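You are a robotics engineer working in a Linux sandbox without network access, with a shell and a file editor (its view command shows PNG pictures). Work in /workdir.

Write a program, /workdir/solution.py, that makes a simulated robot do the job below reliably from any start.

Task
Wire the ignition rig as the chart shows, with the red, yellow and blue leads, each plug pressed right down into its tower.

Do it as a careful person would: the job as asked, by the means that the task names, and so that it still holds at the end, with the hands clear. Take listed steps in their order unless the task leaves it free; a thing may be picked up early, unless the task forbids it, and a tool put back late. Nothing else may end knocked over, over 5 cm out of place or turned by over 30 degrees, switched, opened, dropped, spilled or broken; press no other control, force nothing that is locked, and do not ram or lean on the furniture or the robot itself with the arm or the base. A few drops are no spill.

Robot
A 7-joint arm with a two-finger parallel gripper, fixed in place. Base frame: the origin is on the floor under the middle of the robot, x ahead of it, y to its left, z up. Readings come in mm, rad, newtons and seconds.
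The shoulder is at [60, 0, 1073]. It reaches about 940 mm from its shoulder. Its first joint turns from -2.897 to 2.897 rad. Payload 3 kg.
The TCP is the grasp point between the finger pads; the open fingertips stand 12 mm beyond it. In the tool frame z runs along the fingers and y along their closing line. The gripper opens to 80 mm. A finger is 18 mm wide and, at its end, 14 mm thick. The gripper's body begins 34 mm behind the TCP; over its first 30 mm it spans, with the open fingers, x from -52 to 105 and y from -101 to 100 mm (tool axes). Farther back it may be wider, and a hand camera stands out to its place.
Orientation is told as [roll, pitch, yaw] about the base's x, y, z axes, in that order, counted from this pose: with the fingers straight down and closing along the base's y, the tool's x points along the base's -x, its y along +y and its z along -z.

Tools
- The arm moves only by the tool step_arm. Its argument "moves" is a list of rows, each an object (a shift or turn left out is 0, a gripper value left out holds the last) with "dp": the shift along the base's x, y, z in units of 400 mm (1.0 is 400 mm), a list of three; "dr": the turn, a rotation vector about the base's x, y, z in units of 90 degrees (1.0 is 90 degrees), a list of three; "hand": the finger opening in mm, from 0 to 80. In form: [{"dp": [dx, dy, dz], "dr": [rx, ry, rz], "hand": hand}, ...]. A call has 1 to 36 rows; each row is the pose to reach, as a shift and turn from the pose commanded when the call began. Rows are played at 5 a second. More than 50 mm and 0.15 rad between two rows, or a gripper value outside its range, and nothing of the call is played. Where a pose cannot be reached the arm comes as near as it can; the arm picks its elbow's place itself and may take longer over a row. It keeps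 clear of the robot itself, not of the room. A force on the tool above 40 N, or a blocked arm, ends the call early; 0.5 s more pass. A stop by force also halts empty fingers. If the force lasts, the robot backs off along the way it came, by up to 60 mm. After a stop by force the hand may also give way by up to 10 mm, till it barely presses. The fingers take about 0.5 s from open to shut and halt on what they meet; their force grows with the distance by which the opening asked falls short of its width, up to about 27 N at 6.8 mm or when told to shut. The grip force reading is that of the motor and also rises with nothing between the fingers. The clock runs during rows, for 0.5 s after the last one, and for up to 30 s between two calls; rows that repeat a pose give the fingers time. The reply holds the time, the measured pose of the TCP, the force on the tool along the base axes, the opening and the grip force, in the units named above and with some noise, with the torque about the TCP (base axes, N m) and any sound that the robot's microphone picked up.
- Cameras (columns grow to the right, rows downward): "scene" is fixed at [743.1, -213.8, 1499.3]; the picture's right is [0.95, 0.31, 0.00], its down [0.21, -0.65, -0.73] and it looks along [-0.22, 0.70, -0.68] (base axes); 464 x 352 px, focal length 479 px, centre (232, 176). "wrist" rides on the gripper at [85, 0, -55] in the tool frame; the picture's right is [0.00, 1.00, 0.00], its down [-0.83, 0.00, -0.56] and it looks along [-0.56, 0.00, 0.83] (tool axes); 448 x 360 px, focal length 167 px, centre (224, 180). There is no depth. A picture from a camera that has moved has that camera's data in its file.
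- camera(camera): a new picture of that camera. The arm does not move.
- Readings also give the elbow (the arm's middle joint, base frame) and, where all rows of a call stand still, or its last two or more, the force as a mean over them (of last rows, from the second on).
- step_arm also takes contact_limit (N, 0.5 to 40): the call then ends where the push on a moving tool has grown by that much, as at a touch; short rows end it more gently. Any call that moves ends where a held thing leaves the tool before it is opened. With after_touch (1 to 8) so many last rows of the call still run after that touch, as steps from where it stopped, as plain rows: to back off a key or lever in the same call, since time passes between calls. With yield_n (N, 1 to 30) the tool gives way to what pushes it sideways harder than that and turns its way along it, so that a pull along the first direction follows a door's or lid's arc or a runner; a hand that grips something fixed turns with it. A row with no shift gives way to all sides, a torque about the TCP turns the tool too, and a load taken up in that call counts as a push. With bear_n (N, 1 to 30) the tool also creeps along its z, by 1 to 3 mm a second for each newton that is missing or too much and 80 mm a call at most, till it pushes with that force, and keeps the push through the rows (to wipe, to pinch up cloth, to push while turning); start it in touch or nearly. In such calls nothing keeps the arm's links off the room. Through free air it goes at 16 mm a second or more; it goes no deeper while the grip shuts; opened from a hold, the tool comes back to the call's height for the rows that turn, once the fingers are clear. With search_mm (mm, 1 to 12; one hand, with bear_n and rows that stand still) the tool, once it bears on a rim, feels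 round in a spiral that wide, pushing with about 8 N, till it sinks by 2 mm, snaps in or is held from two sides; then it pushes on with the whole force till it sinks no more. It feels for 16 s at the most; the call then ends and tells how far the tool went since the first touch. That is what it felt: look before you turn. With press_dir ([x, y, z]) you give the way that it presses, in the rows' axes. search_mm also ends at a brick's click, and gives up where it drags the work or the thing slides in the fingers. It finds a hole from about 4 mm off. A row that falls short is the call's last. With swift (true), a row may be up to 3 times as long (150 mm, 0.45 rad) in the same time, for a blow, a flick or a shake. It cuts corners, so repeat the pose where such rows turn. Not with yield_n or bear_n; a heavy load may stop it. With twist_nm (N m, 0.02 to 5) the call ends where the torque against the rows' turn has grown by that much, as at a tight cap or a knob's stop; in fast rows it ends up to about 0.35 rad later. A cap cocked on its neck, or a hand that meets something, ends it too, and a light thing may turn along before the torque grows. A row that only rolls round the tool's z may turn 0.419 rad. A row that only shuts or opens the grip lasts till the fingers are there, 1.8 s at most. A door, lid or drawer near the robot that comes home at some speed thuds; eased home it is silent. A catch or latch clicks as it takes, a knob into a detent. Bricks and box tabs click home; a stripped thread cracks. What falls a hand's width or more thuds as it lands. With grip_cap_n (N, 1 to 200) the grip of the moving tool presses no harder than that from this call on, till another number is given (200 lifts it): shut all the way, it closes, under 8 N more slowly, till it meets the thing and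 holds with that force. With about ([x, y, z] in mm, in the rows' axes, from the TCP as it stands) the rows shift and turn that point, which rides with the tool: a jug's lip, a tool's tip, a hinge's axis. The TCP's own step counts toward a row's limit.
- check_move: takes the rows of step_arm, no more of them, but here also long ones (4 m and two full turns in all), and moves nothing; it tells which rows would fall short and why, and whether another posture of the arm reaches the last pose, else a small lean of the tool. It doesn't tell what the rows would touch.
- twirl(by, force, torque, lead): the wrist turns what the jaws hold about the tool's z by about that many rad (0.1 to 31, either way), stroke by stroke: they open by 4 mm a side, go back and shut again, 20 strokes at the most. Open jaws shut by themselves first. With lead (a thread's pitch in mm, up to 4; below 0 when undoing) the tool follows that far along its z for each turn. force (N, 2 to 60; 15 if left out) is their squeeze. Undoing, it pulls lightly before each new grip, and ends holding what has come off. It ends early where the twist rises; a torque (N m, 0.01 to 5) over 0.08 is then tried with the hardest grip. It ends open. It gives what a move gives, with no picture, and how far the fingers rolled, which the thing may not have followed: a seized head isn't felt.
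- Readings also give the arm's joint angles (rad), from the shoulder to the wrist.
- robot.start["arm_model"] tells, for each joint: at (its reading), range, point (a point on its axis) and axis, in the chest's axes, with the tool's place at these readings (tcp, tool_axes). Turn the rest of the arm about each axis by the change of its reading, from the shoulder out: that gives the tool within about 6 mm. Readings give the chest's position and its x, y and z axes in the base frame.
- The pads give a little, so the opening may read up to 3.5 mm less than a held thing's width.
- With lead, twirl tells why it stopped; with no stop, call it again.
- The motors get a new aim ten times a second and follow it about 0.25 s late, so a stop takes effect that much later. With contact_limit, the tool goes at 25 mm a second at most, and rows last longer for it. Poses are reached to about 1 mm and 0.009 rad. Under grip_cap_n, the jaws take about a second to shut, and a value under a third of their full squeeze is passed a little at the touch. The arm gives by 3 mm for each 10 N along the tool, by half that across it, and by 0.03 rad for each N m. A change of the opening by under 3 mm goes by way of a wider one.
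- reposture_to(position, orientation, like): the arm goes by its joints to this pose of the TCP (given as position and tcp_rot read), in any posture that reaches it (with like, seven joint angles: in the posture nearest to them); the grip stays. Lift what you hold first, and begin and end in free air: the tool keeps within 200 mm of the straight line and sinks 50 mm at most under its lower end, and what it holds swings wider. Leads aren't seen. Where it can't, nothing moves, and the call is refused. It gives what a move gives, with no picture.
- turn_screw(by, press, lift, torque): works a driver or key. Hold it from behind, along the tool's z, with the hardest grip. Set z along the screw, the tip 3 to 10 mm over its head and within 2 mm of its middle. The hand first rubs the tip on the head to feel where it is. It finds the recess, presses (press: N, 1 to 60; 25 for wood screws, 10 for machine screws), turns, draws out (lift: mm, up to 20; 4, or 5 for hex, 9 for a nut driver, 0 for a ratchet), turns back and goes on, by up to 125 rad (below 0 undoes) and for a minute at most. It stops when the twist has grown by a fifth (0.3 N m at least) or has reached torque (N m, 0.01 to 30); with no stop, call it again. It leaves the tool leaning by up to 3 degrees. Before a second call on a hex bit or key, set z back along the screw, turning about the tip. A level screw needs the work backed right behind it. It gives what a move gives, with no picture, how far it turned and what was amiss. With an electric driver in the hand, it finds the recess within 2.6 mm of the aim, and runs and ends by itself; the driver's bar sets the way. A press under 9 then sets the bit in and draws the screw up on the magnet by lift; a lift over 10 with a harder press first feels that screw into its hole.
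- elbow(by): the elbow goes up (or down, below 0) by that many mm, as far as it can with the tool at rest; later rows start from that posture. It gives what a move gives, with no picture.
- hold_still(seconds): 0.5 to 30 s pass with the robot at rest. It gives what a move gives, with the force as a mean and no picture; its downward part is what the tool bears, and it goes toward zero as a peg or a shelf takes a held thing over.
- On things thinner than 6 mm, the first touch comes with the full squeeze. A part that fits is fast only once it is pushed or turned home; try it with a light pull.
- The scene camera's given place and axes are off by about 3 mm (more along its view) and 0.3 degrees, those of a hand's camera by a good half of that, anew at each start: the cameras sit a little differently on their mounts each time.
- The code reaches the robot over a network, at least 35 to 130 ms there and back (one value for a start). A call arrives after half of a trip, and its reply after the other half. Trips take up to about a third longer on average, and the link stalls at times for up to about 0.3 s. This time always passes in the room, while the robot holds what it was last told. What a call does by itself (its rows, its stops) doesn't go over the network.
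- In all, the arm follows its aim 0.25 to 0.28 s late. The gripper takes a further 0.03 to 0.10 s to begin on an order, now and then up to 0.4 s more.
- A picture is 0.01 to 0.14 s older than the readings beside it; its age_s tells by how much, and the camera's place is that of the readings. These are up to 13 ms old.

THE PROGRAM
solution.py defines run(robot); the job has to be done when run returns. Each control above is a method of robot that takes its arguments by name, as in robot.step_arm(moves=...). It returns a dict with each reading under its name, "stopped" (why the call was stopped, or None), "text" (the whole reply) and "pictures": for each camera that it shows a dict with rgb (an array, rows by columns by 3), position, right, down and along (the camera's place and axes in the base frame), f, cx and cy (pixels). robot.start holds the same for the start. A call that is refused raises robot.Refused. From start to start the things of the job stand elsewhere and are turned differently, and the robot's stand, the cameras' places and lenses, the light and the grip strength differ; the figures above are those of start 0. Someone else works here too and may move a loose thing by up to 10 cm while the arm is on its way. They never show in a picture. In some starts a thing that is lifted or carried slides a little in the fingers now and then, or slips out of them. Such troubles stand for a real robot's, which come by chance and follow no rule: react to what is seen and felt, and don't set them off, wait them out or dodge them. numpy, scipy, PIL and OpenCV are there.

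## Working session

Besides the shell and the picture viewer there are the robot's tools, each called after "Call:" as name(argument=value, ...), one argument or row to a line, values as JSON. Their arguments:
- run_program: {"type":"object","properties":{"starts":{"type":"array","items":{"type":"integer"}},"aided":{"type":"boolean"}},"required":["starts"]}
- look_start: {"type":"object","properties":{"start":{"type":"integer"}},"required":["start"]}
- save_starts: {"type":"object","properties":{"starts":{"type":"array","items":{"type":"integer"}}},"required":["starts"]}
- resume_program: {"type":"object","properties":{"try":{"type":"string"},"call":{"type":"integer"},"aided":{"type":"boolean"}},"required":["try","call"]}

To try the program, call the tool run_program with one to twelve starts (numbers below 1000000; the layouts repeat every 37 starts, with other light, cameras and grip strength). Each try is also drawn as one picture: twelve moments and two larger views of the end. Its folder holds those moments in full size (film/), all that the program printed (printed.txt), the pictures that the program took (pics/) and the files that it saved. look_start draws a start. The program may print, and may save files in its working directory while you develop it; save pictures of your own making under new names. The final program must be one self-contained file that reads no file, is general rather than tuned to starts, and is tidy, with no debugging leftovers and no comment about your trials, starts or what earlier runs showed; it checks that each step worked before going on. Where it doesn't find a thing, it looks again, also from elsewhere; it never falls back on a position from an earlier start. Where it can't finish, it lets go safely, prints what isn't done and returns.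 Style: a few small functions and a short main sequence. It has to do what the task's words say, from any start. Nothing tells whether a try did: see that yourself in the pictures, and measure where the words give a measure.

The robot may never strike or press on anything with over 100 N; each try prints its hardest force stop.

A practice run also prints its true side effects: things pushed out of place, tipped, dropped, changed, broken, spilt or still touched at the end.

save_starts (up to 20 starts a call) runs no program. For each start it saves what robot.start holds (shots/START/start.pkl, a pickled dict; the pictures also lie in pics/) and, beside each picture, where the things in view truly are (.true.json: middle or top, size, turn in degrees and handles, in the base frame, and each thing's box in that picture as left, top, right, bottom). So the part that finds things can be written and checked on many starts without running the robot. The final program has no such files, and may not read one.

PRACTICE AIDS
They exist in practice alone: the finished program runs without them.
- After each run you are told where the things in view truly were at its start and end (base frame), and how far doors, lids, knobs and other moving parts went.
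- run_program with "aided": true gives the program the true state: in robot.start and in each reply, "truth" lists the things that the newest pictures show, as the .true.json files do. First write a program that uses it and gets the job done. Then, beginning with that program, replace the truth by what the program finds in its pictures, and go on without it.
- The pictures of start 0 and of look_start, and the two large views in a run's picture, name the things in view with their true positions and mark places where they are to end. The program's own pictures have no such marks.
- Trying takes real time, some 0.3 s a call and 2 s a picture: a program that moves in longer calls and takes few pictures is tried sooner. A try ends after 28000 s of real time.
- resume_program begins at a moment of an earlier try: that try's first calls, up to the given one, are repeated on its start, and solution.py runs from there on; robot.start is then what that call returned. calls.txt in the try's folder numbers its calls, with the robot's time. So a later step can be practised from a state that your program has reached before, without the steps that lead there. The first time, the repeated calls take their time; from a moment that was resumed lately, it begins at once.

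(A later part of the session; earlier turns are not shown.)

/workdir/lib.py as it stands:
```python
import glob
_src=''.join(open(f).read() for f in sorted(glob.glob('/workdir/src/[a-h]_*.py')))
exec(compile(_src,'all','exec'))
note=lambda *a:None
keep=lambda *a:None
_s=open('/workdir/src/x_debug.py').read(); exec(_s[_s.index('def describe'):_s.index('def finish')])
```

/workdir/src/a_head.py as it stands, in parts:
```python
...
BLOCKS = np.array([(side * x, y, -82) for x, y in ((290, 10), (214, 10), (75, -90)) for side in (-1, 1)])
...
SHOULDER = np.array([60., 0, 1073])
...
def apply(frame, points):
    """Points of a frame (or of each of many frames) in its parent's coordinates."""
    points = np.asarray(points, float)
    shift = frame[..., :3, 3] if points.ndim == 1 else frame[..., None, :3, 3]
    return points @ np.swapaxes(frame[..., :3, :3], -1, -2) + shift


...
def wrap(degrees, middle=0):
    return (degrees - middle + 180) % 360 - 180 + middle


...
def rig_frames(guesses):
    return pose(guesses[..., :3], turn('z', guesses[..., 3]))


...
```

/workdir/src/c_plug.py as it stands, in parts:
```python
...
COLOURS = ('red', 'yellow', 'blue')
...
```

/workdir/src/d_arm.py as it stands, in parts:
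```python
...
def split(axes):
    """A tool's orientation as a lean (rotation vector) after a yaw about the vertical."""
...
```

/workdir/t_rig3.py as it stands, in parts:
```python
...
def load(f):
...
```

Call:
run_program(
  starts=[8,9,11,16,24,27],
  aided=true,
)

```text
start 8: the program ran to its end; ended at 1725 s after 655 calls; force stops 0; side effects: none; picture: runs/013_start8/film.png
truly, at the start (base frame, mm): red lead middle [361.0, 632.0, 774.0]; red plug middle [386.0, 707.0, 778.0], turned 154.0 degrees; red plug middle [494.0, 629.0, 765.0], turned -148.0 degrees; yellow lead middle [409.0, 370.0, 770.0]; yellow plug middle [407.0, 459.0, 782.0], turned -134.0 degrees; yellow plug middle [515.0, 304.0, 776.0], turned 109.0 degrees; blue lead middle [707.0, 207.0, 765.0]; blue plug middle [733.0, 343.0, 778.0], turned -148.0 degrees; blue plug middle [781.0, 198.0, 762.0], turned -74.0 degrees; ignition board middle [474.0, 421.0, 756.0], turned -44.0 degrees; ignition rig middle [526.0, 475.0, 804.0], turned -44.0 degrees
truly, at the end (base frame, mm): red lead middle [482.0, 445.0, 845.0]; red plug middle [509.0, 485.0, 864.0], turned -173.0 degrees; red plug middle [447.0, 548.0, 864.0], turned -73.0 degrees; yellow lead middle [503.0, 384.0, 822.0]; yellow plug middle [492.0, 504.0, 865.0], turned -97.0 degrees; yellow plug middle [559.0, 285.0, 762.0], turned 75.0 degrees; blue lead middle [555.0, 344.0, 829.0]; blue plug middle [536.0, 460.0, 864.0], turned -100.0 degrees; blue plug middle [614.0, 386.0, 864.0], turned -95.0 degrees; ignition rig middle [526.0, 475.0, 804.0], turned -44.0 degrees; ignition board middle [474.0, 421.0, 756.0], turned -44.0 degrees
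yellow lead: the lead caught on something or slipped out
yellow lead: the plug did not go in
Not done: the plug for tester 1 is not seated.
seated 5 clock 1725.0 calls 655 real 1615

start 9: the program ran to its end; ended at 2155 s after 943 calls; force stops 0; side effects: none; picture: runs/013_start9/film.png
truly, at the start (base frame, mm): red lead middle [464.0, 619.0, 779.0]; red plug middle [469.0, 713.0, 765.0], turned -23.0 degrees; red plug middle [484.0, 648.0, 779.0], turned -35.0 degrees; yellow lead middle [527.0, 367.0, 769.0]; yellow plug middle [479.0, 467.0, 782.0], turned -130.0 degrees; yellow plug middle [607.0, 278.0, 776.0], turned 47.0 degrees; blue lead middle [771.0, 307.0, 770.0]; blue plug middle [794.0, 347.0, 779.0], turned 151.0 degrees; blue plug middle [894.0, 248.0, 765.0], turned 110.0 degrees; ignition board middle [549.0, 433.0, 756.0], turned -40.0 degrees; ignition rig middle [597.0, 490.0, 804.0], turned -40.0 degrees
truly, at the end (base frame, mm): red lead middle [403.0, 517.0, 791.0]; red plug middle [439.0, 432.0, 766.0], turned 113.0 degrees; red plug middle [418.0, 491.0, 766.0], turned -61.0 degrees; yellow lead middle [612.0, 433.0, 856.0]; yellow plug middle [657.0, 434.0, 865.0], turned -125.0 degrees; yellow plug middle [558.0, 518.0, 864.0], turned -143.0 degrees; blue lead middle [658.0, 351.0, 829.0]; blue plug middle [608.0, 476.0, 864.0], turned -93.0 degrees; blue plug middle [678.0, 228.0, 778.0], turned 145.0 degrees; ignition rig middle [597.0, 491.0, 804.0], turned -40.0 degrees; ignition board middle [549.0, 433.0, 756.0], turned -40.0 degrees
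red lead: the fingers met something beside the plug
red lead: no red plug can be taken
red lead: no red plug can be taken
red lead: no red plug can be taken
red lead: no red plug can be taken
red lead: no red plug can be taken
red lead: no red plug can be taken
red lead: the fingers met something beside the plug
solution.py:330: RuntimeWarning: overflow encountered in cast
  return np.array([np.where(seen & ~self.screened[c][i, j], self.inside[c][i, j] * scale, np.nan)
Not done: the plug for coil is not seated.
Not done: the plug for distributor centre is not seated.
Not done: the plug for tester 2 is not seated.
seated 3 clock 2155.1 calls 943 real 1738

start 11: the program ran to its end; ended at 1396 s after 566 calls; force stops 0; side effects: none; picture: runs/013_start11/film.png
truly, at the start (base frame, mm): red lead middle [206.0, 583.0, 769.0]; red plug middle [103.0, 700.0, 764.0], turned -95.0 degrees; red plug middle [285.0, 610.0, 778.0], turned -19.0 degrees; yellow lead middle [269.0, 311.0, 772.0]; yellow plug middle [196.0, 416.0, 778.0], turned -97.0 degrees; yellow plug middle [393.0, 317.0, 782.0], turned -131.0 degrees; blue lead middle [649.0, 356.0, 772.0]; blue plug middle [622.0, 269.0, 775.0], turned 23.0 degrees; ignition rig middle [398.0, 437.0, 804.0], turned -41.0 degrees; ignition board middle [349.0, 381.0, 756.0], turned -41.0 degrees
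truly, at the end (base frame, mm): red lead middle [278.0, 491.0, 830.0]; red plug middle [382.0, 450.0, 864.0], turned 153.0 degrees; red plug middle [312.0, 508.0, 864.0], turned -130.0 degrees; yellow lead middle [176.0, 251.0, 649.0]; yellow plug middle [246.0, 283.0, 762.0], turned -162.0 degrees; blue lead middle [479.0, 320.0, 848.0]; blue plug middle [489.0, 352.0, 864.0], turned -101.0 degrees; blue plug middle [410.0, 423.0, 864.0], turned -86.0 degrees; ignition rig middle [399.0, 437.0, 804.0], turned -41.0 degrees; ignition board middle [349.0, 381.0, 756.0], turned -41.0 degrees
yellow lead: the lead caught on something or slipped out
yellow lead: no yellow plug can be taken
yellow lead: no yellow plug can be taken
yellow lead: no yellow plug can be taken
yellow lead: no yellow plug can be taken
yellow lead: no yellow plug can be taken
yellow lead: no yellow plug can be taken
yellow lead: no yellow plug can be taken
yellow lead: no yellow plug can be taken
yellow lead: no yellow plug can be taken
Not done: the plug for distributor 1 is not seated.
Not done: the plug for tester 1 is not seated.
seated 4 clock 1396.3 calls 566 real 1137

start 16: the program ran to its end; ended at 1429 s after 672 calls; force stops 0; side effects: none; picture: runs/013_start16/film.png
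truly, at the start (base frame, mm): red lead middle [271.0, 571.0, 763.0]; red plug middle [276.0, 580.0, 775.0], turned 85.0 degrees; red plug middle [406.0, 533.0, 778.0], turned -177.0 degrees; yellow lead middle [404.0, 258.0, 769.0]; yellow plug middle [328.0, 368.0, 777.0], turned -133.0 degrees; yellow plug middle [541.0, 220.0, 777.0], turned -133.0 degrees; blue lead middle [708.0, 196.0, 769.0]; blue plug middle [700.0, 282.0, 778.0], turned -176.0 degrees; blue plug middle [754.0, 239.0, 778.0], turned -26.0 degrees; ignition rig middle [536.0, 378.0, 804.0], turned -41.0 degrees; ignition board middle [487.0, 321.0, 756.0], turned -41.0 degrees
truly, at the end (base frame, mm): red lead middle [405.0, 391.0, 831.0]; red plug middle [447.0, 450.0, 864.0], turned -174.0 degrees; red plug middle [520.0, 387.0, 864.0], turned -158.0 degrees; yellow lead middle [451.0, 182.0, 802.0]; yellow plug middle [370.0, 278.0, 768.0], turned -152.0 degrees; yellow plug middle [561.0, 105.0, 767.0], turned 152.0 degrees; blue lead middle [453.0, 237.0, 788.0]; blue plug middle [531.0, 170.0, 778.0], turned -134.0 degrees; blue plug middle [519.0, 281.0, 778.0], turned 105.0 degrees; ignition rig middle [536.0, 378.0, 804.0], turned -41.0 degrees; ignition board middle [487.0, 321.0, 756.0], turned -41.0 degrees
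yellow lead: no yellow plug can be taken
yellow lead: no yellow plug can be taken
yellow lead: no yellow plug can be taken
yellow lead: no yellow plug can be taken
yellow lead: no yellow plug can be taken
yellow lead: no yellow plug can be taken
yellow lead: no yellow plug can be taken
yellow lead: no yellow plug can be taken
yellow lead: no yellow plug can be taken
yellow lead: no yellow plug can be taken
blue lead: no blue plug can be taken
blue lead: no blue plug can be taken
blue lead: no blue plug can be taken
blue lead: no blue plug can be taken
blue lead: no blue plug can be taken
blue lead: no blue plug can be taken
blue lead: no blue plug can be taken
Not done: the plug for distributor 1 is not seated.
Not done: the plug for distributor 2 is not seated.
Not done: the plug for tester 1 is not seated.
Not done: the plug for tester 2 is not seated.
seated 2 clock 1429.0 calls 672 real 1011

start 24: the program ran to its end; ended at 2091 s after 867 calls; force stops 0; side effects: none; picture: runs/013_start24/film.png
truly, at the start (base frame, mm): red lead middle [387.0, 467.0, 772.0]; red plug middle [392.0, 546.0, 778.0], turned -175.0 degrees; red plug middle [474.0, 506.0, 778.0], turned -52.0 degrees; yellow lead middle [453.0, 222.0, 770.0]; yellow plug middle [404.0, 318.0, 782.0], turned -138.0 degrees; yellow plug middle [535.0, 143.0, 776.0], turned 38.0 degrees; blue lead middle [771.0, 80.0, 765.0]; blue plug middle [726.0, 182.0, 778.0], turned -125.0 degrees; blue plug middle [792.0, 126.0, 778.0], turned -11.0 degrees; ignition rig middle [524.0, 323.0, 804.0], turned -49.0 degrees; ignition board middle [467.0, 274.0, 756.0], turned -49.0 degrees
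truly, at the end (base frame, mm): red lead middle [468.0, 281.0, 834.0]; red plug middle [508.0, 334.0, 864.0], turned -164.0 degrees; red plug middle [503.0, 225.0, 856.0], turned -173.0 degrees; yellow lead middle [493.0, 264.0, 865.0]; yellow plug middle [572.0, 260.0, 864.0], turned -169.0 degrees; yellow plug middle [492.0, 355.0, 865.0], turned -98.0 degrees; blue lead middle [497.0, 233.0, 855.0]; blue plug middle [601.0, 228.0, 864.0], turned -148.0 degrees; blue plug middle [534.0, 308.0, 864.0], turned -92.0 degrees; ignition rig middle [524.0, 323.0, 804.0], turned -49.0 degrees; ignition board middle [467.0, 274.0, 756.0], turned -49.0 degrees
red lead: the plug did not come with the fingers
red lead: the plug did not come with the fingers
Not done: the plug for coil is not seated.
seated 5 clock 2091.0 calls 867 real 1884

start 27: the program ran to its end; ended at 1434 s after 632 calls; force stops 0; side effects: none; picture: runs/013_start27/film.png
truly, at the start (base frame, mm): red lead middle [215.0, 641.0, 775.0]; red plug middle [176.0, 701.0, 778.0], turned -107.0 degrees; red plug middle [295.0, 685.0, 778.0], turned 113.0 degrees; yellow lead middle [328.0, 326.0, 773.0]; yellow plug middle [247.0, 424.0, 778.0], turned -36.0 degrees; yellow plug middle [426.0, 350.0, 782.0], turned -134.0 degrees; blue lead middle [578.0, 254.0, 767.0]; blue plug middle [539.0, 308.0, 778.0], turned 44.0 degrees; blue plug middle [678.0, 246.0, 776.0], turned 149.0 degrees; ignition board middle [386.0, 416.0, 756.0], turned -45.0 degrees; ignition rig middle [439.0, 469.0, 804.0], turned -45.0 degrees
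truly, at the end (base frame, mm): red lead middle [372.0, 517.0, 832.0]; red plug middle [426.0, 485.0, 864.0], turned 111.0 degrees; red plug middle [357.0, 545.0, 864.0], turned -133.0 degrees; yellow lead middle [389.0, 367.0, 818.0]; yellow plug middle [312.0, 258.0, 752.0], turned 69.0 degrees; yellow plug middle [406.0, 497.0, 864.0], turned -87.0 degrees; blue lead middle [503.0, 366.0, 853.0]; blue plug middle [522.0, 380.0, 864.0], turned -142.0 degrees; blue plug middle [450.0, 454.0, 864.0], turned -94.0 degrees; ignition rig middle [439.0, 469.0, 804.0], turned -45.0 degrees; ignition board middle [386.0, 416.0, 756.0], turned -45.0 degrees
yellow lead: the fingers met something beside the plug
yellow lead: the fingers met something beside the plug
yellow lead: the fingers met something beside the plug
yellow lead: the fingers met something beside the plug
yellow lead: the fingers met something beside the plug
yellow lead: the fingers met something beside the plug
Not done: the plug for tester 1 is not seated.
seated 5 clock 1434.0 calls 632 real 1185
```

```bash
cd /workdir; cat > lg.sh <<'E'
#!/bin/bash
# compact view of a run's log
for s in "${@:2}"; do echo "=== $s"; grep -v -e ' cand ' -e ' pre ' -e ' joints ' -e ' unwound' -e ' inspect' -e ' touch \[.*\] \[' -e ' check ' runs/$1_start$s/log.txt | sed -e 's/ \[[01]\.[0-9 .na]*\]$//' -e 's/it sank and bears again, or is held from two sides/sank/' -e 's/  */ /g' -e 's/\. / /g' -e 's/\.\]/]/g' -e 's/distributor /d/g' -e 's/tester /t/g' | grep -v '! in row [0-9]*: limit \[\]' | cut -c1-190; done
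E
chmod +x lg.sh; ./lg.sh 013 8 11; grep -h -e joints -e unwound runs/013_start11/log.txt | head -12
```

```text
=== 8
19 rig [526.3 473.8 854.5 315.7] [ 0.4 1.5 -0.3] 0.85 0.72
34 options [('tre', 3.5), ('oil', 13.4), ('tre', 1.7), ('oil', 15.0)]
43 close red at [-263 69 -77] out -163 axis 47 err [ 0.2 -0.3 -0 ] yaw-1 tilt 3/3
44 plan red None->dcentre spot [-175 -175] cost 2.1 from [-258 71 -70] tcp [ 0 0 22] spin 0 lean 0 picklean 3 outlet -120 turn 43
50 shut 14.9 [ 0.5 -0.1 0.2]
56 hold red at [-18 -5 33] out -120 axis -30 err [-0.1 -0 -1.1] yaw-0 tilt 0/1 14.8
58 ! in row 6: sank ['heard: snap'] [-0 -2 1]
58 search [-0.7 -1.1 -1 ] [-0 -2 1]
74 options [('oil', 29.6), ('tre', 25.3)]
83 close red at [-18 -4 10] out -121 axis 78 err [-0.3 -1.2 0.1] yaw-1 tilt 2/2
84 plan red dcentre->dcentre spot [-190 -175] cost 25.3 from [-16 0 17] tcp [ 0 0 22] spin 0 lean 15 picklean 15 outlet -120 turn 1
90 shut 15.0 [-0.1 -0.3 -2 ]
91 ! ['heard: pop'] [ 0 0 -0]
95 hold red at [-17 -3 30] out -120 axis -120 err [-0 0.2 -0.1] yaw-3 tilt 0/1 14.9
97 ! in row 6: sank ['heard: snap'] [ 1 -1 0]
97 search [ 0.4 -0.8 -0.3] [ 1 -1 0]
113 options [('oil', 16.3), ('tre', 28.9)]
122 close red at [ -98 -216 -90] out 57 axis 146 err [ 0.2 -0.8 0 ] yaw+1 tilt 69/73
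123 plan red None->coil spot None cost 16.0 from [-106 -216 -88] tcp [-2 -6 11] spin 75 lean 60 picklean 8 outlet -50 turn -115
129 shut 14.7 [-0.9 -0.2 -1 ]
134 hold red at [-108 -3 31] out -50 axis 148 err [ 1.1 -0.3 -1.8] yaw+11 tilt 0/5 14.7
136 ! in row 6: sank [] [-1 -1 1]
136 search [0.1 0.9 1.5] [-1 -1 1]
142 ! ['heard: snap'] [-4 -5 23]
142 thumb coil True -0.4 [-4 -5 23]
157 options [('r 1', 6.5), ('r 1', 15.2), ('r 1', 5.1), ('r 1', 13.6)]
166 close yellow at [-74 -95 -72] out -85 axis -95 err [-0 -1.3 0.1] yaw+0 tilt 5/3
167 plan yellow None->d1 spot [ 125 -145] cost 5.4 from [-75 -91 -65] tcp [ 0 0 26] spin -180 lean 30 picklean 35 outlet -40 turn 45
173 shut 15.0 [-1.1 -0.2 1 ]
179 hold yellow at [-43 -3 31] out -40 axis -155 err [ 0.5 -0.5 -0.1] yaw+5 tilt 0/2 14.9
181 ! in row 6: sank ['heard: snap'] [-1 -0 -0]
181 search [-0.8 0.1 0.5] [-1 -0 -0]
198 options [None, ('r 1', 26.6)]
207 close yellow at [-44 -2 10] out -44 axis 165 err [ 1.5 -0.9 -0.3] yaw+2 tilt 5/4
208 plan yellow d1->d1 spot [ 125 -145] cost 27.1 from [-47 0 17] tcp [ 0 0 26] spin -180 lean 15 picklean 15 outlet -40 turn 4
214 shut 14.9 [-0.7 -0 0.1]
215 ! ['heard: pop'] [-0 -1 0]
219 hold yellow at [-43 -2 31] out -40 axis 36 err [ 0.1 -2.1 -1.3] yaw+3 tilt 0/4 14.9
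221 ! in row 6: sank [] [-0 -0 1]
221 search [1.6 0.2 3.2] [-0 -0 1]
227 ! ['heard: snap'] [-4 -1 23]
227 thumb d1 True 0.4 [-4 -1 23]
242 options [None, ('r 1', 29.9)]
251 close yellow at [-43 -2 10] out -42 axis 174 err [ 1.1 -1.1 -0.9] yaw+3 tilt 4/4
252 plan yellow d1->d1 spot [ 140 -175] cost 29.9 from [-47 0 17] tcp [ 0 0 26] spin -180 lean 15 picklean 15 outlet -40 turn 2
258 shut 15.1 [ 0.2 -0.4 -0.9]
259 ! ['heard: pop'] [ 1 -0 -1]
263 hold yellow at [-43 -3 31] out -40 axis 47 err [ 0.5 -1.8 -0.3] yaw+3 tilt 0/3 15.0
265 ! in row 6: sank ['heard: snap'] [-0 -0 3]
265 search [ 0.2 -0.1 0 ] [-0 -0 3]
281 options [None, ('r 1', 32.9)]
290 close yellow at [-44 -2 10] out -41 axis 179 err [ 2 -1 -1] yaw+2 tilt 4/3
291 plan yellow d1->d1 spot [ 140 -175] cost 32.8 from [-47 0 17] tcp [ 0 0 22] spin -180 lean 15 picklean 15 outlet -40 turn 1
297 shut 14.9 [-0.3 0.4 -0 ]
298 ! ['heard: pop'] [ 0 -1 0]
299 ! in row 5: the held thing left the tool [] [-0 -0 1]
301 TROUBLE the lead caught on something or slipped out
315 options [None, None, ('r 1', 30.7), ('r 1', 27.6)]
324 close yellow at [-38 -15 21] out -78 axis -34 err [ 0.1 -0.6 0.5] yaw+1 tilt 27/26
325 plan yellow None->t1 spot None cost 27.3 from [-36 -12 29] tcp [-2 -4 10] spin -120 lean 45 picklean 21 outlet -90 turn -12
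331 shut 15.1 [-0.1 0.8 0.7]
335 hold yellow at [82 -3 32] out -90 axis -104 err [-2.2 8.2 7.9] yaw+1 tilt 0/12 14.1
337 ! in row 6: sank [] [ 0 -0 -0]
337 search [-1.5 -1.8 14.5] [ 0 -0 -0]
340 TROUBLE the plug did not go in
354 options [('r 1', 32.6), ('r 1', 19.1), ('r 1', 4.6), ('r 1', 14.5)]
363 close yellow at [ 106 -173 -81] out -60 axis -138 err [-0.5 -1.2 0.3] yaw+1 tilt 37/39
364 plan yellow None->d1 spot [ 95 -175] cost 4.7 from [ 101 -172 -75] tcp [ 0 0 22] spin -180 lean 15 picklean 35 outlet -40 turn 16
370 shut 15.3 [ 0.1 -3 1.7]
376 hold yellow at [-46 -4 30] out -40 axis 49 err [-0.1 -1.6 -1.2] yaw+5 tilt 1/2 15.1
378 ! in row 6: sank ['heard: snap'] [-0 2 1]
378 search [ 0.9 -0.3 -1 ] [-0 2 1]
394 options [('r 1', 30.3), ('r 1', 42.4)]
403 close yellow at [ 147 -146 -92] out 104 axis 14 err [-0.4 -0.9 1.5] yaw+0 tilt 92/88
413 close yellow at [-43 -2 10] out -45 axis -174 err [ 1.8 -1.4 -0.2] yaw+3 tilt 4/2
414 plan yellow d1->d1 spot [ 125 -160] cost 43.1 from [-47 0 17] tcp [-1 0 26] spin -180 lean 15 picklean 15 outlet -40 turn 5
420 shut 15.3 [ 0.7 -0.2 0.7]
421 ! ['heard: pop'] [-0 0 -1]
425 hold yellow at [-45 -3 33] out -40 axis -40 err [ 0.4 -1.1 -0.7] yaw+4 tilt 0/2 15.3
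427 ! in row 6: sank ['heard: snap'] [-0 0 0]
427 search [-0.1 -0.1 -0.8] [-0 0 0]
444 options [None, ('r 1', 46.9)]
453 close yellow at [-44 -2 10] out -42 axis 176 err [ 1.8 -1.1 -1 ] yaw+2 tilt 4/3
454 plan yellow d1->d1 spot [ 125 -160] cost 47.1 from [-47 0 17] tcp [-1 0 26] spin -180 lean 15 picklean 15 outlet -40 turn 2
460 shut 14.9 [ 0.9 0.2 -0.6]
461 ! ['heard: pop'] [ 0 0 -1]
465 hold yellow at [-44 -2 31] out -40 axis -133 err [ 0.1 -2.1 0.3] yaw+3 tilt 0/3 14.9
467 ! in row 6: sank ['heard: snap']
467 search [ 0.3 -0.3 -0 ]
483 options [None, ('r 1', 50.1)]
492 close yellow at [-44 -2 9] out -41 axis 179 err [ 1.8 -1.2 -1 ] yaw+3 tilt 4/3
493 plan yellow d1->d1 spot [ 155 -145] cost 50.1 from [-47 0 17] tcp [-1 0 30] spin -180 lean 15 picklean 15 outlet -40 turn 1
499 shut 15.1 [ 0.3 -0.3 -0.3]
500 ! ['heard: pop'] [ 0 0 -1]
504 hold yellow at [-44 -2 32] out -40 axis 165 err [ 1.2 -3.9 1.1] yaw+9 tilt 0/5 15.1
506 ! in row 6: sank []
506 search [-3.5 -0.1 4 ]
512 ! ['heard: snap'] [-3 -3 25]
512 thumb d1 True 0.3 [-3 -3 25]
527 options [None, ('r 1', 52.4)]
536 close yellow at [-44 -2 9] out -47 axis 162 err [ 1.3 -0.9 -1 ] yaw+4 tilt 4/4
537 plan yellow d1->d1 spot [ 125 -160] cost 53.6 from [-47 0 17] tcp [-1 0 30] spin -180 lean 15 picklean 15 outlet -40 turn 7
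543 shut 14.7 [ 0.7 0.5 -0.6]
544 ! ['heard: pop'] [-0 -0 -0]
548 hold yellow at [-44 -2 31] out -40 axis -170 err [ 0.9 -1.9 -0.3] yaw+8 tilt 0/2 14.8
550 search [ 3 -0.6 3 ] [-5 -4 11]
556 ! ['heard: snap'] [-4 -2 23]
556 thumb d1 True 0.1 [-4 -2 23]
571 options [('r 2', 1.4), ('r 2', 11.1), ('r 2', 12.4), ('r 2', 17.6)]
580 close blue at [240 50 -76] out -104 axis -96 err [-0.1 -1.4 0.1] yaw-0 tilt 1/1
581 plan blue None->d2 spot [ 215 -175] cost 1.4 from [241 54 -69] tcp [ 0 0 22] spin -180 lean 0 picklean 1 outlet -40 turn 64
587 shut 15.0 [-1 -0.2 1.1]
593 hold blue at [19 -2 32] out -40 axis -40 err [ 0.3 -0.2 0.1] yaw+1 tilt 0/1 15.0
595 ! in row 6: sank ['heard: snap'] [-1 2 -1]
595 search [-0.9 -0.1 -0.5] [-1 2 -1]
611 options [('r 2', 11.2), ('r 2', 26.6)]
620 close blue at [ 254 -109 -88] out -77 axis 1 err [ 0.4 -0.7 -0.1] yaw+0 tilt 59/61
621 plan blue None->t2 spot None cost 11.9 from [ 259 -105 -83] tcp [-2 -4 12] spin -120 lean 45 picklean 15 outlet -90 turn -26
627 shut 14.8 [ 0.7 -1 1.1]
631 hold blue at [122 -5 33] out -90 axis 48 err [-0.4 -0 1.3] yaw-3 tilt 0/1 14.7
633 ! in row 6: sank [] [ 0 -1 -0]
633 search [-1 0.1 3 ] [ 0 -1 -0]
639 ! ['heard: snap'] [-5 -2 26]
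639 thumb t2 True -0.2 [-5 -2 26]
=== 11
19 rig [398.5 436.2 854.9 318.6] [-0.5 0.7 -2 ] 0.85 0.74
34 options [('tre', 0.4), ('oil', 15.2), ('tre', 0.6), ('oil', 11.2)]
43 close red at [-395 2 -91] out -54 axis -149 err [ 0.1 -1.1 0.2] yaw-1 tilt 12/13
44 plan red None->dcentre spot [-220 -175] cost 0.4 from [-399 5 -84] tcp [ 0 0 22] spin 0 lean 15 picklean 18 outlet -120 turn -67
51 shut 15.5 [-1.2 0.9 -0.3]
57 hold red at [-21 -3 32] out -120 axis 125 err [-0.9 -0.5 0.3] yaw-1 tilt 0/1 15.0
59 ! in row 6: sank ['heard: snap'] [-1 -1 2]
59 search [ 0.4 -0.5 -0.8] [-1 -1 2]
76 options [None, ('tre', 25.4)]
85 close red at [-18 -4 9] out -121 axis -11 err [ 0.4 -0.5 -0.2] yaw-2 tilt 1/1
86 plan red dcentre->dcentre spot [-220 -175] cost 25.4 from [-16 0 17] tcp [ 0 0 22] spin 0 lean 15 picklean 15 outlet -120 turn 1
92 shut 15.3 [-0.4 -0.6 0.5]
93 ! ['heard: pop'] [ 0 -1 1]
97 hold red at [-17 -3 32] out -120 axis 107 err [-0.8 0.1 0.9] yaw-2 tilt 0/0 15.3
99 ! in row 6: sank ['heard: snap'] [ 0 -0 -1]
99 search [ 0.1 -0.7 0 ] [ 0 -0 -1]
115 options [('oil', 34.1), ('tre', 28.6)]
124 close red at [-18 -4 9] out -120 axis -169 err [ 0.3 -0.4 -0.3] yaw-1 tilt 1/1
125 plan red dcentre->dcentre spot [-220 -115] cost 28.6 from [-16 0 17] tcp [ 0 0 22] spin 0 lean 15 picklean 15 outlet -120 turn -0
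131 shut 15.5 [ 0.9 -0 -1.1]
132 ! ['heard: pop'] [-0 -0 0]
136 hold red at [-18 -5 29] out -120 axis 156 err [-0.4 -0 1 ] yaw-0 tilt 0/0 15.5
138 ! in row 6: sank ['heard: snap'] [ 1 -0 1]
138 search [ 0.1 -0.4 0.1] [ 1 -0 1]
154 options [('oil', 15.4), ('tre', 31.4)]
163 close red at [-209 -200 -92] out -167 axis -81 err [ 0.3 -0.8 0.3] yaw-1 tilt 72/74
164 plan red None->coil spot None cost 13.9 from [-204 -206 -88] tcp [-2 -7 9] spin -105 lean 75 picklean 3 outlet -90 turn 67
170 shut 15.1 [-0.8 -0 -0 ]
175 hold red at [-111 -5 31] out -90 axis -158 err [ 0.5 -0.3 0.3] yaw+1 tilt 0/2 15.1
177 ! in row 6: sank []
177 search [-0.4 -0 2.7]
183 ! ['heard: snap'] [-5 -4 25]
183 thumb coil True -0.6 [-5 -4 25]
199 options [('r 1', 1.2), ('r 1', 10.8), ('r 1', 2.2), ('r 1', 11.2)]
208 close yellow at [ 75 -94 -73] out -91 axis -106 err [ 0 -0.7 0 ] yaw-1 tilt 1/0
209 plan yellow None->d1 spot [ 125 -145] cost 1.2 from [ 75 -89 -66] tcp [ 0 0 22] spin -180 lean 15 picklean 16 outlet -40 turn 51
215 shut 15.4 [ 0.2 -0.1 -1.4]
222 TROUBLE the lead caught on something or slipped out
237 options [None, None]
237 TROUBLE no yellow plug can be taken
251 options [None, None]
251 TROUBLE no yellow plug can be taken
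265 options [None, None]
265 TROUBLE no yellow plug can be taken
279 options [None, None]
279 TROUBLE no yellow plug can be taken
293 options [None, None]
293 TROUBLE no yellow plug can be taken
307 options [None, None]
307 TROUBLE no yellow plug can be taken
322 options [None, None]
322 TROUBLE no yellow plug can be taken
336 options [None, None]
336 TROUBLE no yellow plug can be taken
350 options [None, None]
350 TROUBLE no yellow plug can be taken
364 options [None, None, ('r 2', 7.7), ('r 2', 17.9)]
373 close blue at [279 22 -80] out 64 axis -5 err [ 0.2 -1.1 -0.3] yaw-0 tilt 28/31
374 plan blue None->d2 spot [ 185 -160] cost 7.4 from [281 17 -73] tcp [ 0 0 30] spin -180 lean 0 picklean 19 outlet -40 turn -103
380 shut 16.4 [-0.4 -2.2 -1.8]
386 hold blue at [19 -4 29] out -40 axis 50 err [-0.1 0.1 -0.9] yaw-1 tilt 0/3 15.1
388 ! in row 6: sank ['heard: snap'] [ 0 -0 -0]
388 search [ 0.4 -0.1 -1.6] [ 0 -0 -0]
404 options [('r 2', 31.6), ('r 2', 26.6)]
413 close blue at [19 -3 10] out -35 axis -103 err [ 0.3 -0.6 0.6] yaw+3 tilt 3/1
414 plan blue d2->d2 spot [ 170 -145] cost 27.0 from [15 0 17] tcp [ 0 0 22] spin -180 lean 15 picklean 15 outlet -40 turn -4
420 shut 15.5 [-1.8 -0.6 -0.6]
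421 ! ['heard: pop'] [-0 1 0]
425 hold blue at [19 -4 32] out -40 axis -93 err [ 0.7 -0.4 0.9] yaw+4 tilt 0/1 15.4
427 ! in row 6: sank ['heard: snap'] [-0 1 -0]
427 search [-0 0.3 -0.3] [-0 1 -0]
443 options [None, ('r 2', 29.6)]
452 close blue at [19 -3 10] out -41 axis -127 err [ 1 -1.3 0.5] yaw+3 tilt 3/0
453 plan blue d2->d2 spot [ 185 -175] cost 29.7 from [15 0 17] tcp [ 0 0 22] spin -180 lean 15 picklean 15 outlet -40 turn 1
459 shut 15.4 [-0.2 0.5 -0.6]
460 ! ['heard: pop'] [ 0 0 -1]
464 hold blue at [18 -2 31] out -40 axis 13 err [ 0.4 -0.6 1.2] yaw+3 tilt 0/0 15.3
466 ! in row 6: sank ['heard: snap'] [-0 2 -1]
466 search [-0 0.3 -0.1] [-0 2 -1]
482 options [None, ('r 2', 32.6)]
491 close blue at [19 -3 10] out -40 axis -120 err [ 1 -1.4 0.5] yaw+4 tilt 3/0
492 plan blue d2->d2 spot [ 185 -145] cost 32.6 from [15 0 17] tcp [ 0 0 22] spin -180 lean 15 picklean 15 outlet -40 turn -0
498 shut 15.2 [-0.9 -0.6 0.1]
499 ! ['heard: pop'] [ 0 -1 -0]
503 hold blue at [20 -3 31] out -40 axis -90 err [ 0.3 -0.9 1.4] yaw+4 tilt 0/1 15.2
505 ! in row 6: sank ['heard: snap']
505 search [ 0.1 0.1 -0.2]
521 options [('r 2', 32.0), ('r 2', 35.6)]
530 close blue at [ 250 -136 -93] out 137 axis 47 err [ 0.1 -0.6 0.2] yaw+0 tilt 95/90
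531 plan blue None->t2 spot None cost 30.6 from [ 258 -134 -93] tcp [0 7 7] spin 90 lean 90 picklean 5 outlet -60 turn -197
538 shut 14.5 [ 1.4 0.7 -0.4]
543 hold blue at [121 -4 32] out -60 axis -42 err [ 0.8 -0 -0.4] yaw+4 tilt 0/6 14.5
545 ! in row 6: sank [] [-1 0 1]
545 search [-0.2 2.2 3.1] [-1 0 1]
547 ! ['out of reach, approached as far as the arm can: row 5 (row 5: the arm is stretched; short by 8.0 mm and 0.0 rad)'] [-1 1 1]
551 ! ['heard: snap'] [-5 -2 23]
551 thumb t2 True -0.7 [-5 -2 23]
21 joints [ 0.3 -0.5  0.5  2.4  0.2  1.1 -0.7]
22 unwound [ 0.9 -0.4  0.   2.4 -0.   1.1 -0.5]
63 joints [-0.  -0.6  0.8  2.4  0.5  1.2 -0.9]
64 unwound [ 0.9 -0.4  0.   2.4 -0.   1.1 -0.5]
103 joints [ 0.6 -0.4  0.3  2.4  0.1  1.1 -0.6]
142 joints [ 0.4 -0.5  0.5  2.4  0.2  1.1 -0.7]
186 joints [ 0.2 -0.5  0.6  2.4  0.3  1.2 -0.8]
187 unwound [ 0.9 -0.4 -0.   2.4  0.   1.1 -0.5]
224 joints [ 1.5 -0.5 -0.5  2.4 -0.3  1.1 -0.3]
225 unwound [ 0.9 -0.4 -0.   2.4  0.   1.1 -0.5]
239 joints [ 1.  -0.4 -0.   2.4 -0.   1.1 -0.5]
253 joints [ 1.1 -0.4 -0.1  2.4 -0.1  1.1 -0.5]
```

```bash
cd /workdir; cat > t_land.py <<'E'
import re,sys,glob
for f in sorted(glob.glob(f'runs/{sys.argv[1]}_start*/log.txt')):
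    L=open(f).read().splitlines(); print('==',f)
    for i,l in enumerate(L):
        m=re.search(r'plan (\w+) (.*?)->.*spot \[(.*?)\].*outlet (\S+)',l)
        if m:
            out=[]
            for k in L[i+1:]:
                if 'TROUBLE' in k: out.append('T:'+k.split('TROUBLE')[1][:25])
                c=re.search(r'cand '+m[1]+r' at \[(.*?)\] (?:out (\S+) axis (\S+) .* tilt (\S+)|tilt \S+) \[(.*)\]',k)
                if c and min(float(x) for x in c[5].split() if x!='nan')>.7: out.append(f"{[round(float(x)) for x in c[1].split()]} out {c[2]} axis {c[3]} tilt {c[4]}")
                if 'options' in k: out.append(k.split('options')[1][:22]); break
            print(m[1][:3],[round(float(x)) for x in m[3].split()],m[4],'=>',*out)
E
python3 t_land.py 013
```

```text
== runs/013_start11/log.txt
red [-220, -175] -120 => [-105, -254, -107] out -145 axis -62 tilt 73/74  [None, ('tre', 25.4)]
red [-220, -175] -120 => [-112, -254, -107] out -148 axis -66 tilt 72/74  [('oil', 34.1), ('tre
red [-220, -115] -120 => [-209, -200, -91] out -169 axis -81 tilt 77/74  [('oil', 15.4), ('tre
yel [125, -145] -40 => T: the lead caught on somet [-12, -217, -92] out -120 axis 153 tilt 79/83  [None, None]
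blu [185, -160] -40 => [246, -144, -92] out 132 axis 42 tilt 99/90  [('r 2', 31.6), ('r 2
blu [170, -145] -40 => [239, -143, -93] out 134 axis 45 tilt 98/90  [None, ('r 2', 29.6)]
blu [185, -175] -40 => [243, -152, -93] out 132 axis 43 tilt 97/90  [None, ('r 2', 32.6)]
blu [185, -145] -40 => [250, -136, -93] out 137 axis 46 tilt 98/90  [('r 2', 32.0), ('r 2
== runs/013_start16/log.txt
red [-235, -175] -120 => [-156, -152, -100] out -9 axis 129 tilt 22/69  [None, ('tre', 25.3)]
red [-235, -145] -120 => [-223, -167, -83] out -76 axis -133 tilt 34/39  [('oil', 13.8), ('tre
blu [185, -145] -40 =>  [('r 2', 26.2)]
blu [185, -160] -40 => [138, -184, -76] out -124 axis 13 tilt 168/165  [None, ('r 2', 29.2)]
blu [170, -145] -40 => [131, -162, -75] out -93 axis -70 tilt 177/180 [57, -87, -76] out -10 axis 68 tilt 175/175  [None, None]
== runs/013_start24/log.txt
red [-160, -175] -120 => [-100, -239, -80] out -28 axis 133 tilt 143/140  [None, ('tre', 26.1)]
red [-190, -175] -120 => [-126, -238, -80] out -35 axis 136 tilt 144/141  [None, ('tre', 28.3)]
red [-160, -145] -120 =>  [('tre', 32.1)]
red [-175, -145] -120 =>  [('tre', 34.4)]
red [-190, -145] -120 =>  [('tre', 37.3)]
red [-190, -175] -120 => [-133, -148, -77] out -84 axis 121 tilt 168/167  [None, ('tre', 40.4)]
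red [-205, -175] -120 => [-147, -134, -85] out -93 axis -12 tilt 77/83  [('oil', 32.4), ('tre
red [-220, -160] -120 => [-154, -122, -82] out -123 axis -24 tilt 74/83  [('oil', 37.8), ('tre
blu [215, -130] 0 => [169, -141, -84] out -178 axis 84 tilt 122/119  [('r 2', 36.9), ('r 2
blu [185, -145] -10 => [146, -173, -83] out 174 axis 75 tilt 127/123  [None, ('r 2', 29.2)]
blu [185, -160] -40 => [119, -149, -94] out 144 axis 60 tilt 77/85  [('r 2', 34.3), ('r 2
blu [170, -145] -40 => [109, -148, -95] out 148 axis 62 tilt 81/88  [None, ('r 2', 35.2)]
blu [185, -175] -40 => [115, -152, -94] out 142 axis 57 tilt 77/85  [None, ('r 2', 38.2)]
blu [185, -145] -40 => [128, -151, -94] out 148 axis 64 tilt 78/87  [('r 2', 26.3), ('r 2
== runs/013_start27/log.txt
red [-190, -175] -120 => [-113, -250, -98] out -13 axis -74 tilt 42/47  [('oil', 4.9), ('tre'
yel [140, -145] -40 => [122, -191, -88] out 156 axis -110 tilt 77/74  [('r 1', 21.7), ('r 1
yel [125, -145] -40 => [91, -202, -87] out 141 axis -124 tilt 77/74  [('r 1', 21.7), ('r 1
yel [125, -145] -40 => T: the fingers met somethin [91, -202, -88] out 141 axis -124 tilt 74/74  [('r 1', 21.7), ('r 1
yel [140, -175] -40 => [15, -236, -101] out 107 axis -160 tilt 79/74  [None, ('r 1', 36.0)]
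yel [140, -175] -40 => [63, -238, -100] out 117 axis -152 tilt 70/67  [None, ('r 1', 41.5)]
yel [140, -175] -30 => T: the fingers met somethin [63, -239, -101] out 118 axis -153 tilt 61/67  [None, ('r 1', 55.9)]
yel [140, -160] -30 => T: the fingers met somethin [63, -239, -100] out 118 axis -152 tilt 64/67  [None, ('r 1', 58.4)]
yel [110, -160] -30 => T: the fingers met somethin [63, -239, -101] out 118 axis -153 tilt 62/67  [None, ('r 1', 62.9)]
yel [95, -175] -40 => T: the fingers met somethin [62, -239, -101] out 117 axis -154 tilt 60/67  [None, ('r 1', 66.7)]
yel [125, -160] -30 => T: the fingers met somethin  [('r 2', 1.2), ('r 2'
blu [185, -160] -40 => [152, -129, -92] out -154 axis -74 tilt 64/71  [('r 2', 21.7), ('r 2
== runs/013_start8/log.txt
red [-175, -175] -120 => [-76, -206, -91] out 62 axis 147 tilt 72/76  [('oil', 29.6), ('tre
red [-190, -175] -120 => [-99, -216, -90] out 57 axis 145 tilt 69/73  [('oil', 16.3), ('tre
yel [125, -145] -40 => [163, -126, -91] out 120 axis 30 tilt 91/87  [None, ('r 1', 26.6)]
yel [125, -145] -40 => [165, -111, -92] out 123 axis 33 tilt 93/89  [None, ('r 1', 29.9)]
yel [140, -175] -40 => [163, -119, -92] out 118 axis 28 tilt 93/89  [None, ('r 1', 32.9)]
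yel [140, -175] -40 => T: the lead caught on somet [148, -103, -90] out 127 axis 39 tilt 68/74 [-38, -15, 21] out -79 axis -34 tilt 28/26  [None, None, ('r 1', 
yel [95, -175] -40 => [147, -146, -92] out 105 axis 14 tilt 92/88  [('r 1', 30.3), ('r 1
yel [125, -160] -40 => [155, -111, -92] out 121 axis 31 tilt 92/90  [None, ('r 1', 46.9)]
yel [125, -160] -40 => [162, -118, -92] out 118 axis 28 tilt 92/89  [None, ('r 1', 50.1)]
yel [155, -145] -40 => [162, -97, -92] out 130 axis 40 tilt 91/89  [None, ('r 1', 52.4)]
yel [125, -160] -40 =>  [('r 2', 1.4), ('r 2'
blu [215, -175] -40 => [254, -109, -88] out -77 axis 1 tilt 61/61  [('r 2', 11.2), ('r 2
== runs/013_start9/log.txt
red [-160, -175] -120 => [-110, -88, -86] out -66 axis 19 tilt 93/93  [None, ('tre', 26.5)]
red [-190, -175] -120 => [-167, -58, -86] out -102 axis 35 tilt 60/70 [-125, -95, -87] out -103 axis 41 tilt 81/85  [('tre', 24.4), ('oil
red [-160, -145] -90 => T: the fingers met somethin [-134, -104, -87] out -171 axis -96 tilt 95/90  [('tre', 25.6), ('oil
red [-175, -160] -120 => T: the fingers met somethin  [('r 1', 1.3), ('r 1'
blu [185, -160] -100 => [216, -192, -89] out 110 axis 20 tilt 89/74  [('r 2', 26.0), ('r 2
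blu [215, -130] -10 => [231, -70, -74] out -170 axis -162 tilt 173/174  [('r 2', 28.6)]
blu [185, -145] -10 => [211, -86, -74] out -176 axis -165 tilt 167/170  [None, ('r 2', 32.2)]
blu [185, -160] -40 =>  [('r 2', 35.2)]
blu [170, -145] -40 =>  [('r 2', 38.2)]
blu [185, -175] -50 =>  [('r 2', 41.6)]
blu [185, -145] -40 =>  [('r 2', 44.2)]
blu [200, -160] -40 =>  [('r 2', 47.2)]
blu [185, -175] -50 => [227, -150, -75] out -179 axis 2 tilt 167/166  [('r 2', 51.4)]
blu [185, -175] -50 =>
```

View /workdir/runs/013_start16/film.png

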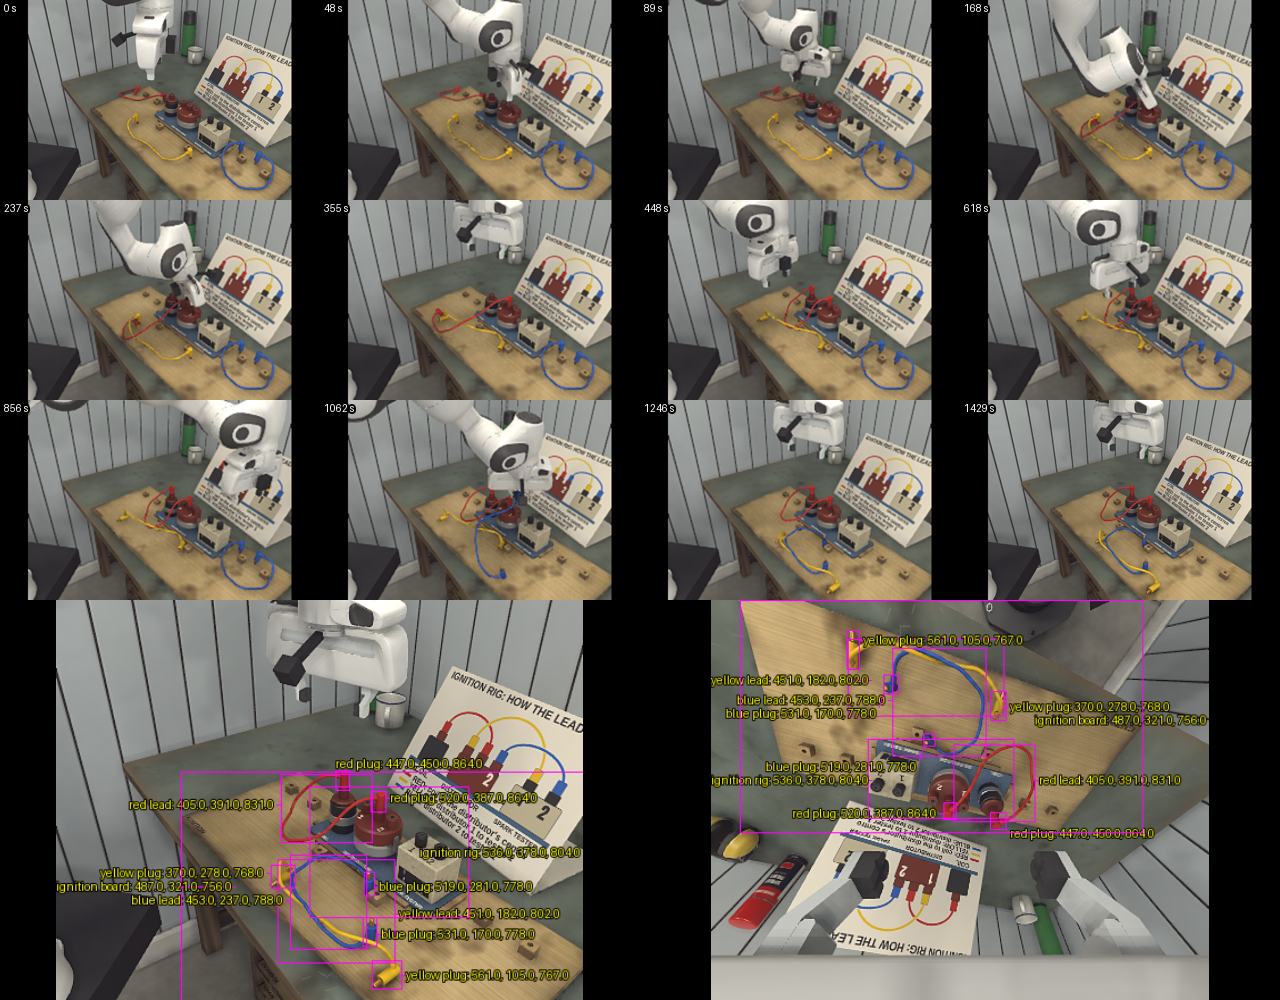

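```bash
cd /workdir; cat > t_stats.py <<'E'
from lib import *
import json,glob
for s in range(37):
    T=[]
    for f in glob.glob(f'shots/{s}/pics/*.true.json'):
        j=json.load(open(f)); j=j if isinstance(j,list) else j.get('things',j)
        for t in j:
            if not any(t['name']==u['name'] and np.linalg.norm(np.subtract(t.get('centre',0),u.get('centre',0)))<3 for u in T): T.append(t)
    r=[t for t in T if t['name']=='ignition rig'][0]; R=rig_frames(np.r_[r['centre'][:2],854.5,r['yaw']]); Ri=np.linalg.inv(R)
    out=[]
    for c in COLOURS:
        o=[]
        for t in T:
            if t['name']==c+' plug':
                p=apply(Ri,t['centre']); b='B' if np.linalg.norm(BLOCKS[:,:2]-p[:2],axis=1).min()<7 and p[2]>-76 else ''
                o.append(f"{p[0]:.0f},{p[1]:.0f} o{wrap(t['yaw']-r['yaw']):.0f} t{t['tilt']:.0f}{b}")
        out.append('; '.join(o))
    print(s,f"sh{apply(Ri,SHOULDER)[:2].round().astype(int)}",' | '.join(out))
E
python3 t_stats.py
```

```text
Traceback (most recent call last):
  File "/workdir/t_stats.py", line 9, in <module>
    r=[t for t in T if t['name']=='ignition rig'][0]; R=rig_frames(np.r_[r['centre'][:2],854.5,r['yaw']]); Ri=np.linalg.inv(R)
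      ~~~~~~~~~~~~~~~~~~~~~~~~~~~~~~~~~~~~~~~~~~~^^^
IndexError: list index out of range
```

```bash
cd /workdir; ls shots | head -50 | tr '\n' ' '; ls shots/0 shots/0/pics; sed -i "s/    r=\[t for t in T if t\['name'\]=='ignition rig'\]\[0\]/    r=[t for t in T if t['name']=='ignition rig']\n    if not r: print(s,'none'); continue\n    r=r[0]/" t_stats.py; head -c 600 $(ls shots/0/*.true.json shots/0/pics/*.true.json 2>/dev/null | head -1)
```

```text
0 1 10 11 12 13 14 15 16 17 18 19 2 20 21 22 23 24 25 26 27 28 29 3 30 31 32 33 34 35 36 4 5 6 7 8 9 shots/0:
pics
start.pkl

shots/0/pics:
000_scene.json
000_scene.png
000_scene.true.json
000_wrist.json
000_wrist.png
000_wrist.true.json
{"time_s": 0.0, "things": [{"name": "red lead", "centre": [599.0, 649.0, 783.0], "corners": [[664.0, 613.0, 791.0], [664.0, 613.0, 791.0], [541.0, 704.0, 766.0], [513.0, 649.0, 764.0]], "top_z": 828.0, "box": [250, 127, 311, 169]}, {"name": "red plug", "centre": [532.0, 693.0, 753.0], "size": [25.0, 16.0, 48.0], "yaw": -34.0, "tilt": 76, "foot_top_z": [733.0, 773.0], "box": [255, 133, 268, 147]}, {"name": "red plug", "centre": [508.0, 630.0, 763.0], "size": [25.0, 16.0, 48.0], "yaw": 24.0, "tilt": 73, "foot_top_z": [745.0, 781.0], "box": [240, 141, 250, 148]}, {"name": "yellow lead", "centre":
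```

```bash
cd /workdir; python3 t_stats.py
```

```text
0 none
1 none
2 none
3 sh[ -91 -652] -306,70 o121 t10; -185,-59 o-103 t5 | -157,-112 o-80 t4; 103,-120 o135 t19 | 201,95 o-29 t61; 355,-16 o-56 t74
4 none
5 sh[-129 -556] -341,-18 o-154 t7; -256,24 o6 t4 | -154,-114 o167 t14; 74,-94 o-92 t2B | 134,119 o162 t22; 237,81 o8 t20
6 sh[-127 -614] -365,-25 o52 t16; -215,6 o-91 t1B | -177,-141 o-153 t89; 28,-66 o-161 t85 | 215,45 o-35 t2; 267,38 o-111 t2
7 sh[ 201 -587] -374,-51 o-17 t45; -291,37 o111 t74 | -149,-101 o-169 t59; 127,-106 o-55 t53 | 133,88 o152 t35; 328,88 o17 t37
8 sh[  -5 -665] -262,70 o-162 t3; -130,89 o-104 t13 | -74,-94 o-90 t2B; 111,-131 o153 t25 | 241,49 o-104 t0; 376,-22 o-30 t26
9 sh[ -96 -721] -241,89 o17 t11; -188,48 o5 t6 | -76,-93 o-90 t0B; 144,-156 o87 t21 | 243,17 o-169 t6; 383,6 o150 t21
10 sh[ -67 -702] -335,100 o-5 t33; -234,104 o113 t30 | -145,-141 o178 t102; 104,-151 o16 t121 | 187,102 o-44 t6; 244,98 o-114 t34
11 sh[  32 -552] -395,5 o-54 t13; -199,56 o22 t8 | -139,-148 o-56 t3; 75,-94 o-90 t0B | 279,20 o64 t31
12 none
13 sh[  57 -648] -331,-54 o-122 t4; -186,-12 o127 t3 | -74,-94 o-88 t3B; 155,-103 o-2 t0 | 170,15 o-87 t63; 268,64 o-125 t71
14 none
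15 sh[  -8 -596] -294,62 o15 t11; -243,30 o-171 t6 | -123,-156 o145 t14; 121,-104 o140 t22 | 246,39 o-7 t4; 345,-34 o162 t41
16 sh[-111 -598] -329,-18 o126 t31; -200,32 o-136 t5 | -150,-144 o-92 t9; 107,-116 o-92 t12 | 187,35 o-135 t2; 256,38 o15 t10
17 sh[  71 -600] -235,96 o-31 t11; -191,62 o-112 t8 | -75,-93 o-90 t0B; 172,-109 o-159 t0 | 204,57 o94 t31; 280,76 o152 t9
18 sh[ -26 -603] -274,71 o-107 t3; -182,-78 o-107 t3 | -94,-97 o1 t49; 124,-156 o-21 t74 | 193,26 o5 t30; 337,-40 o155 t38
19 sh[ -43 -611] -351,38 o26 t5; -215,3 o-89 t0 | -136,-130 o51 t51; 110,-72 o22 t67 | 142,90 o132 t23; 327,59 o-64 t5
20 sh[  53 -577] -257,58 o59 t12; -215,66 o-65 t2 | -75,-94 o-89 t2B; 127,-103 o-35 t7 | 195,48 o-119 t0; 398,26 o-1 t26
21 none
22 none
23 none
24 sh[ -61 -562] -255,47 o-126 t5; -171,82 o-3 t6 | -75,-94 o-89 t2B; 143,-110 o87 t17 | 239,60 o-76 t1; 325,73 o38 t12
25 sh[  82 -658] -348,-54 o-112 t7; -195,82 o54 t17 | -100,-128 o19 t4; 129,-86 o142 t6 | 212,92 o-108 t9; 349,-39 o-95 t4
26 none
27 sh[  64 -600] -350,-22 o-62 t3; -255,51 o158 t8 | -104,-168 o9 t3; 75,-93 o-89 t0B | 185,-43 o89 t8; 327,11 o-166 t21
28 none
29 sh[ 131 -622] -285,114 o-9 t4; -264,42 o13 t3 | -119,-78 o147 t61; 118,-107 o150 t38 | 217,68 o-75 t4; 357,-7 o-161 t3
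30 sh[-109 -602] -344,76 o-12 t74; -193,65 o-30 t60 | -117,-136 o87 t7; 74,-94 o-90 t0B | 185,76 o-155 t4; 329,34 o-127 t1
31 none
32 none
33 sh[  -1 -697] -254,53 o-14 t1; -216,5 o-90 t0B | -127,-166 o74 t50; 121,-83 o68 t45 | 168,100 o-124 t11; 284,108 o117 t23
34 sh[ -47 -542] -239,101 o8 t9; -215,6 o-90 t0B | -108,-105 o-95 t4; 112,-163 o-74 t0 | 172,-20 o79 t44; 247,135 o2 t59
35 none
36 none
```

```bash
cd /workdir; python3 - <<'E'
import json
for s in (0,1,12):
    j=json.load(open(f'shots/{s}/pics/000_scene.true.json'))
    print(s,[(t['name'],t.get('centre'),t.get('yaw')) for t in j['things'] if 'plug' not in t['name'] and 'lead' not in t['name']])
E
```

```text
0 []
1 []
12 [('ignition board', [558.0, 328.0, 756.0], -43.0)]
```

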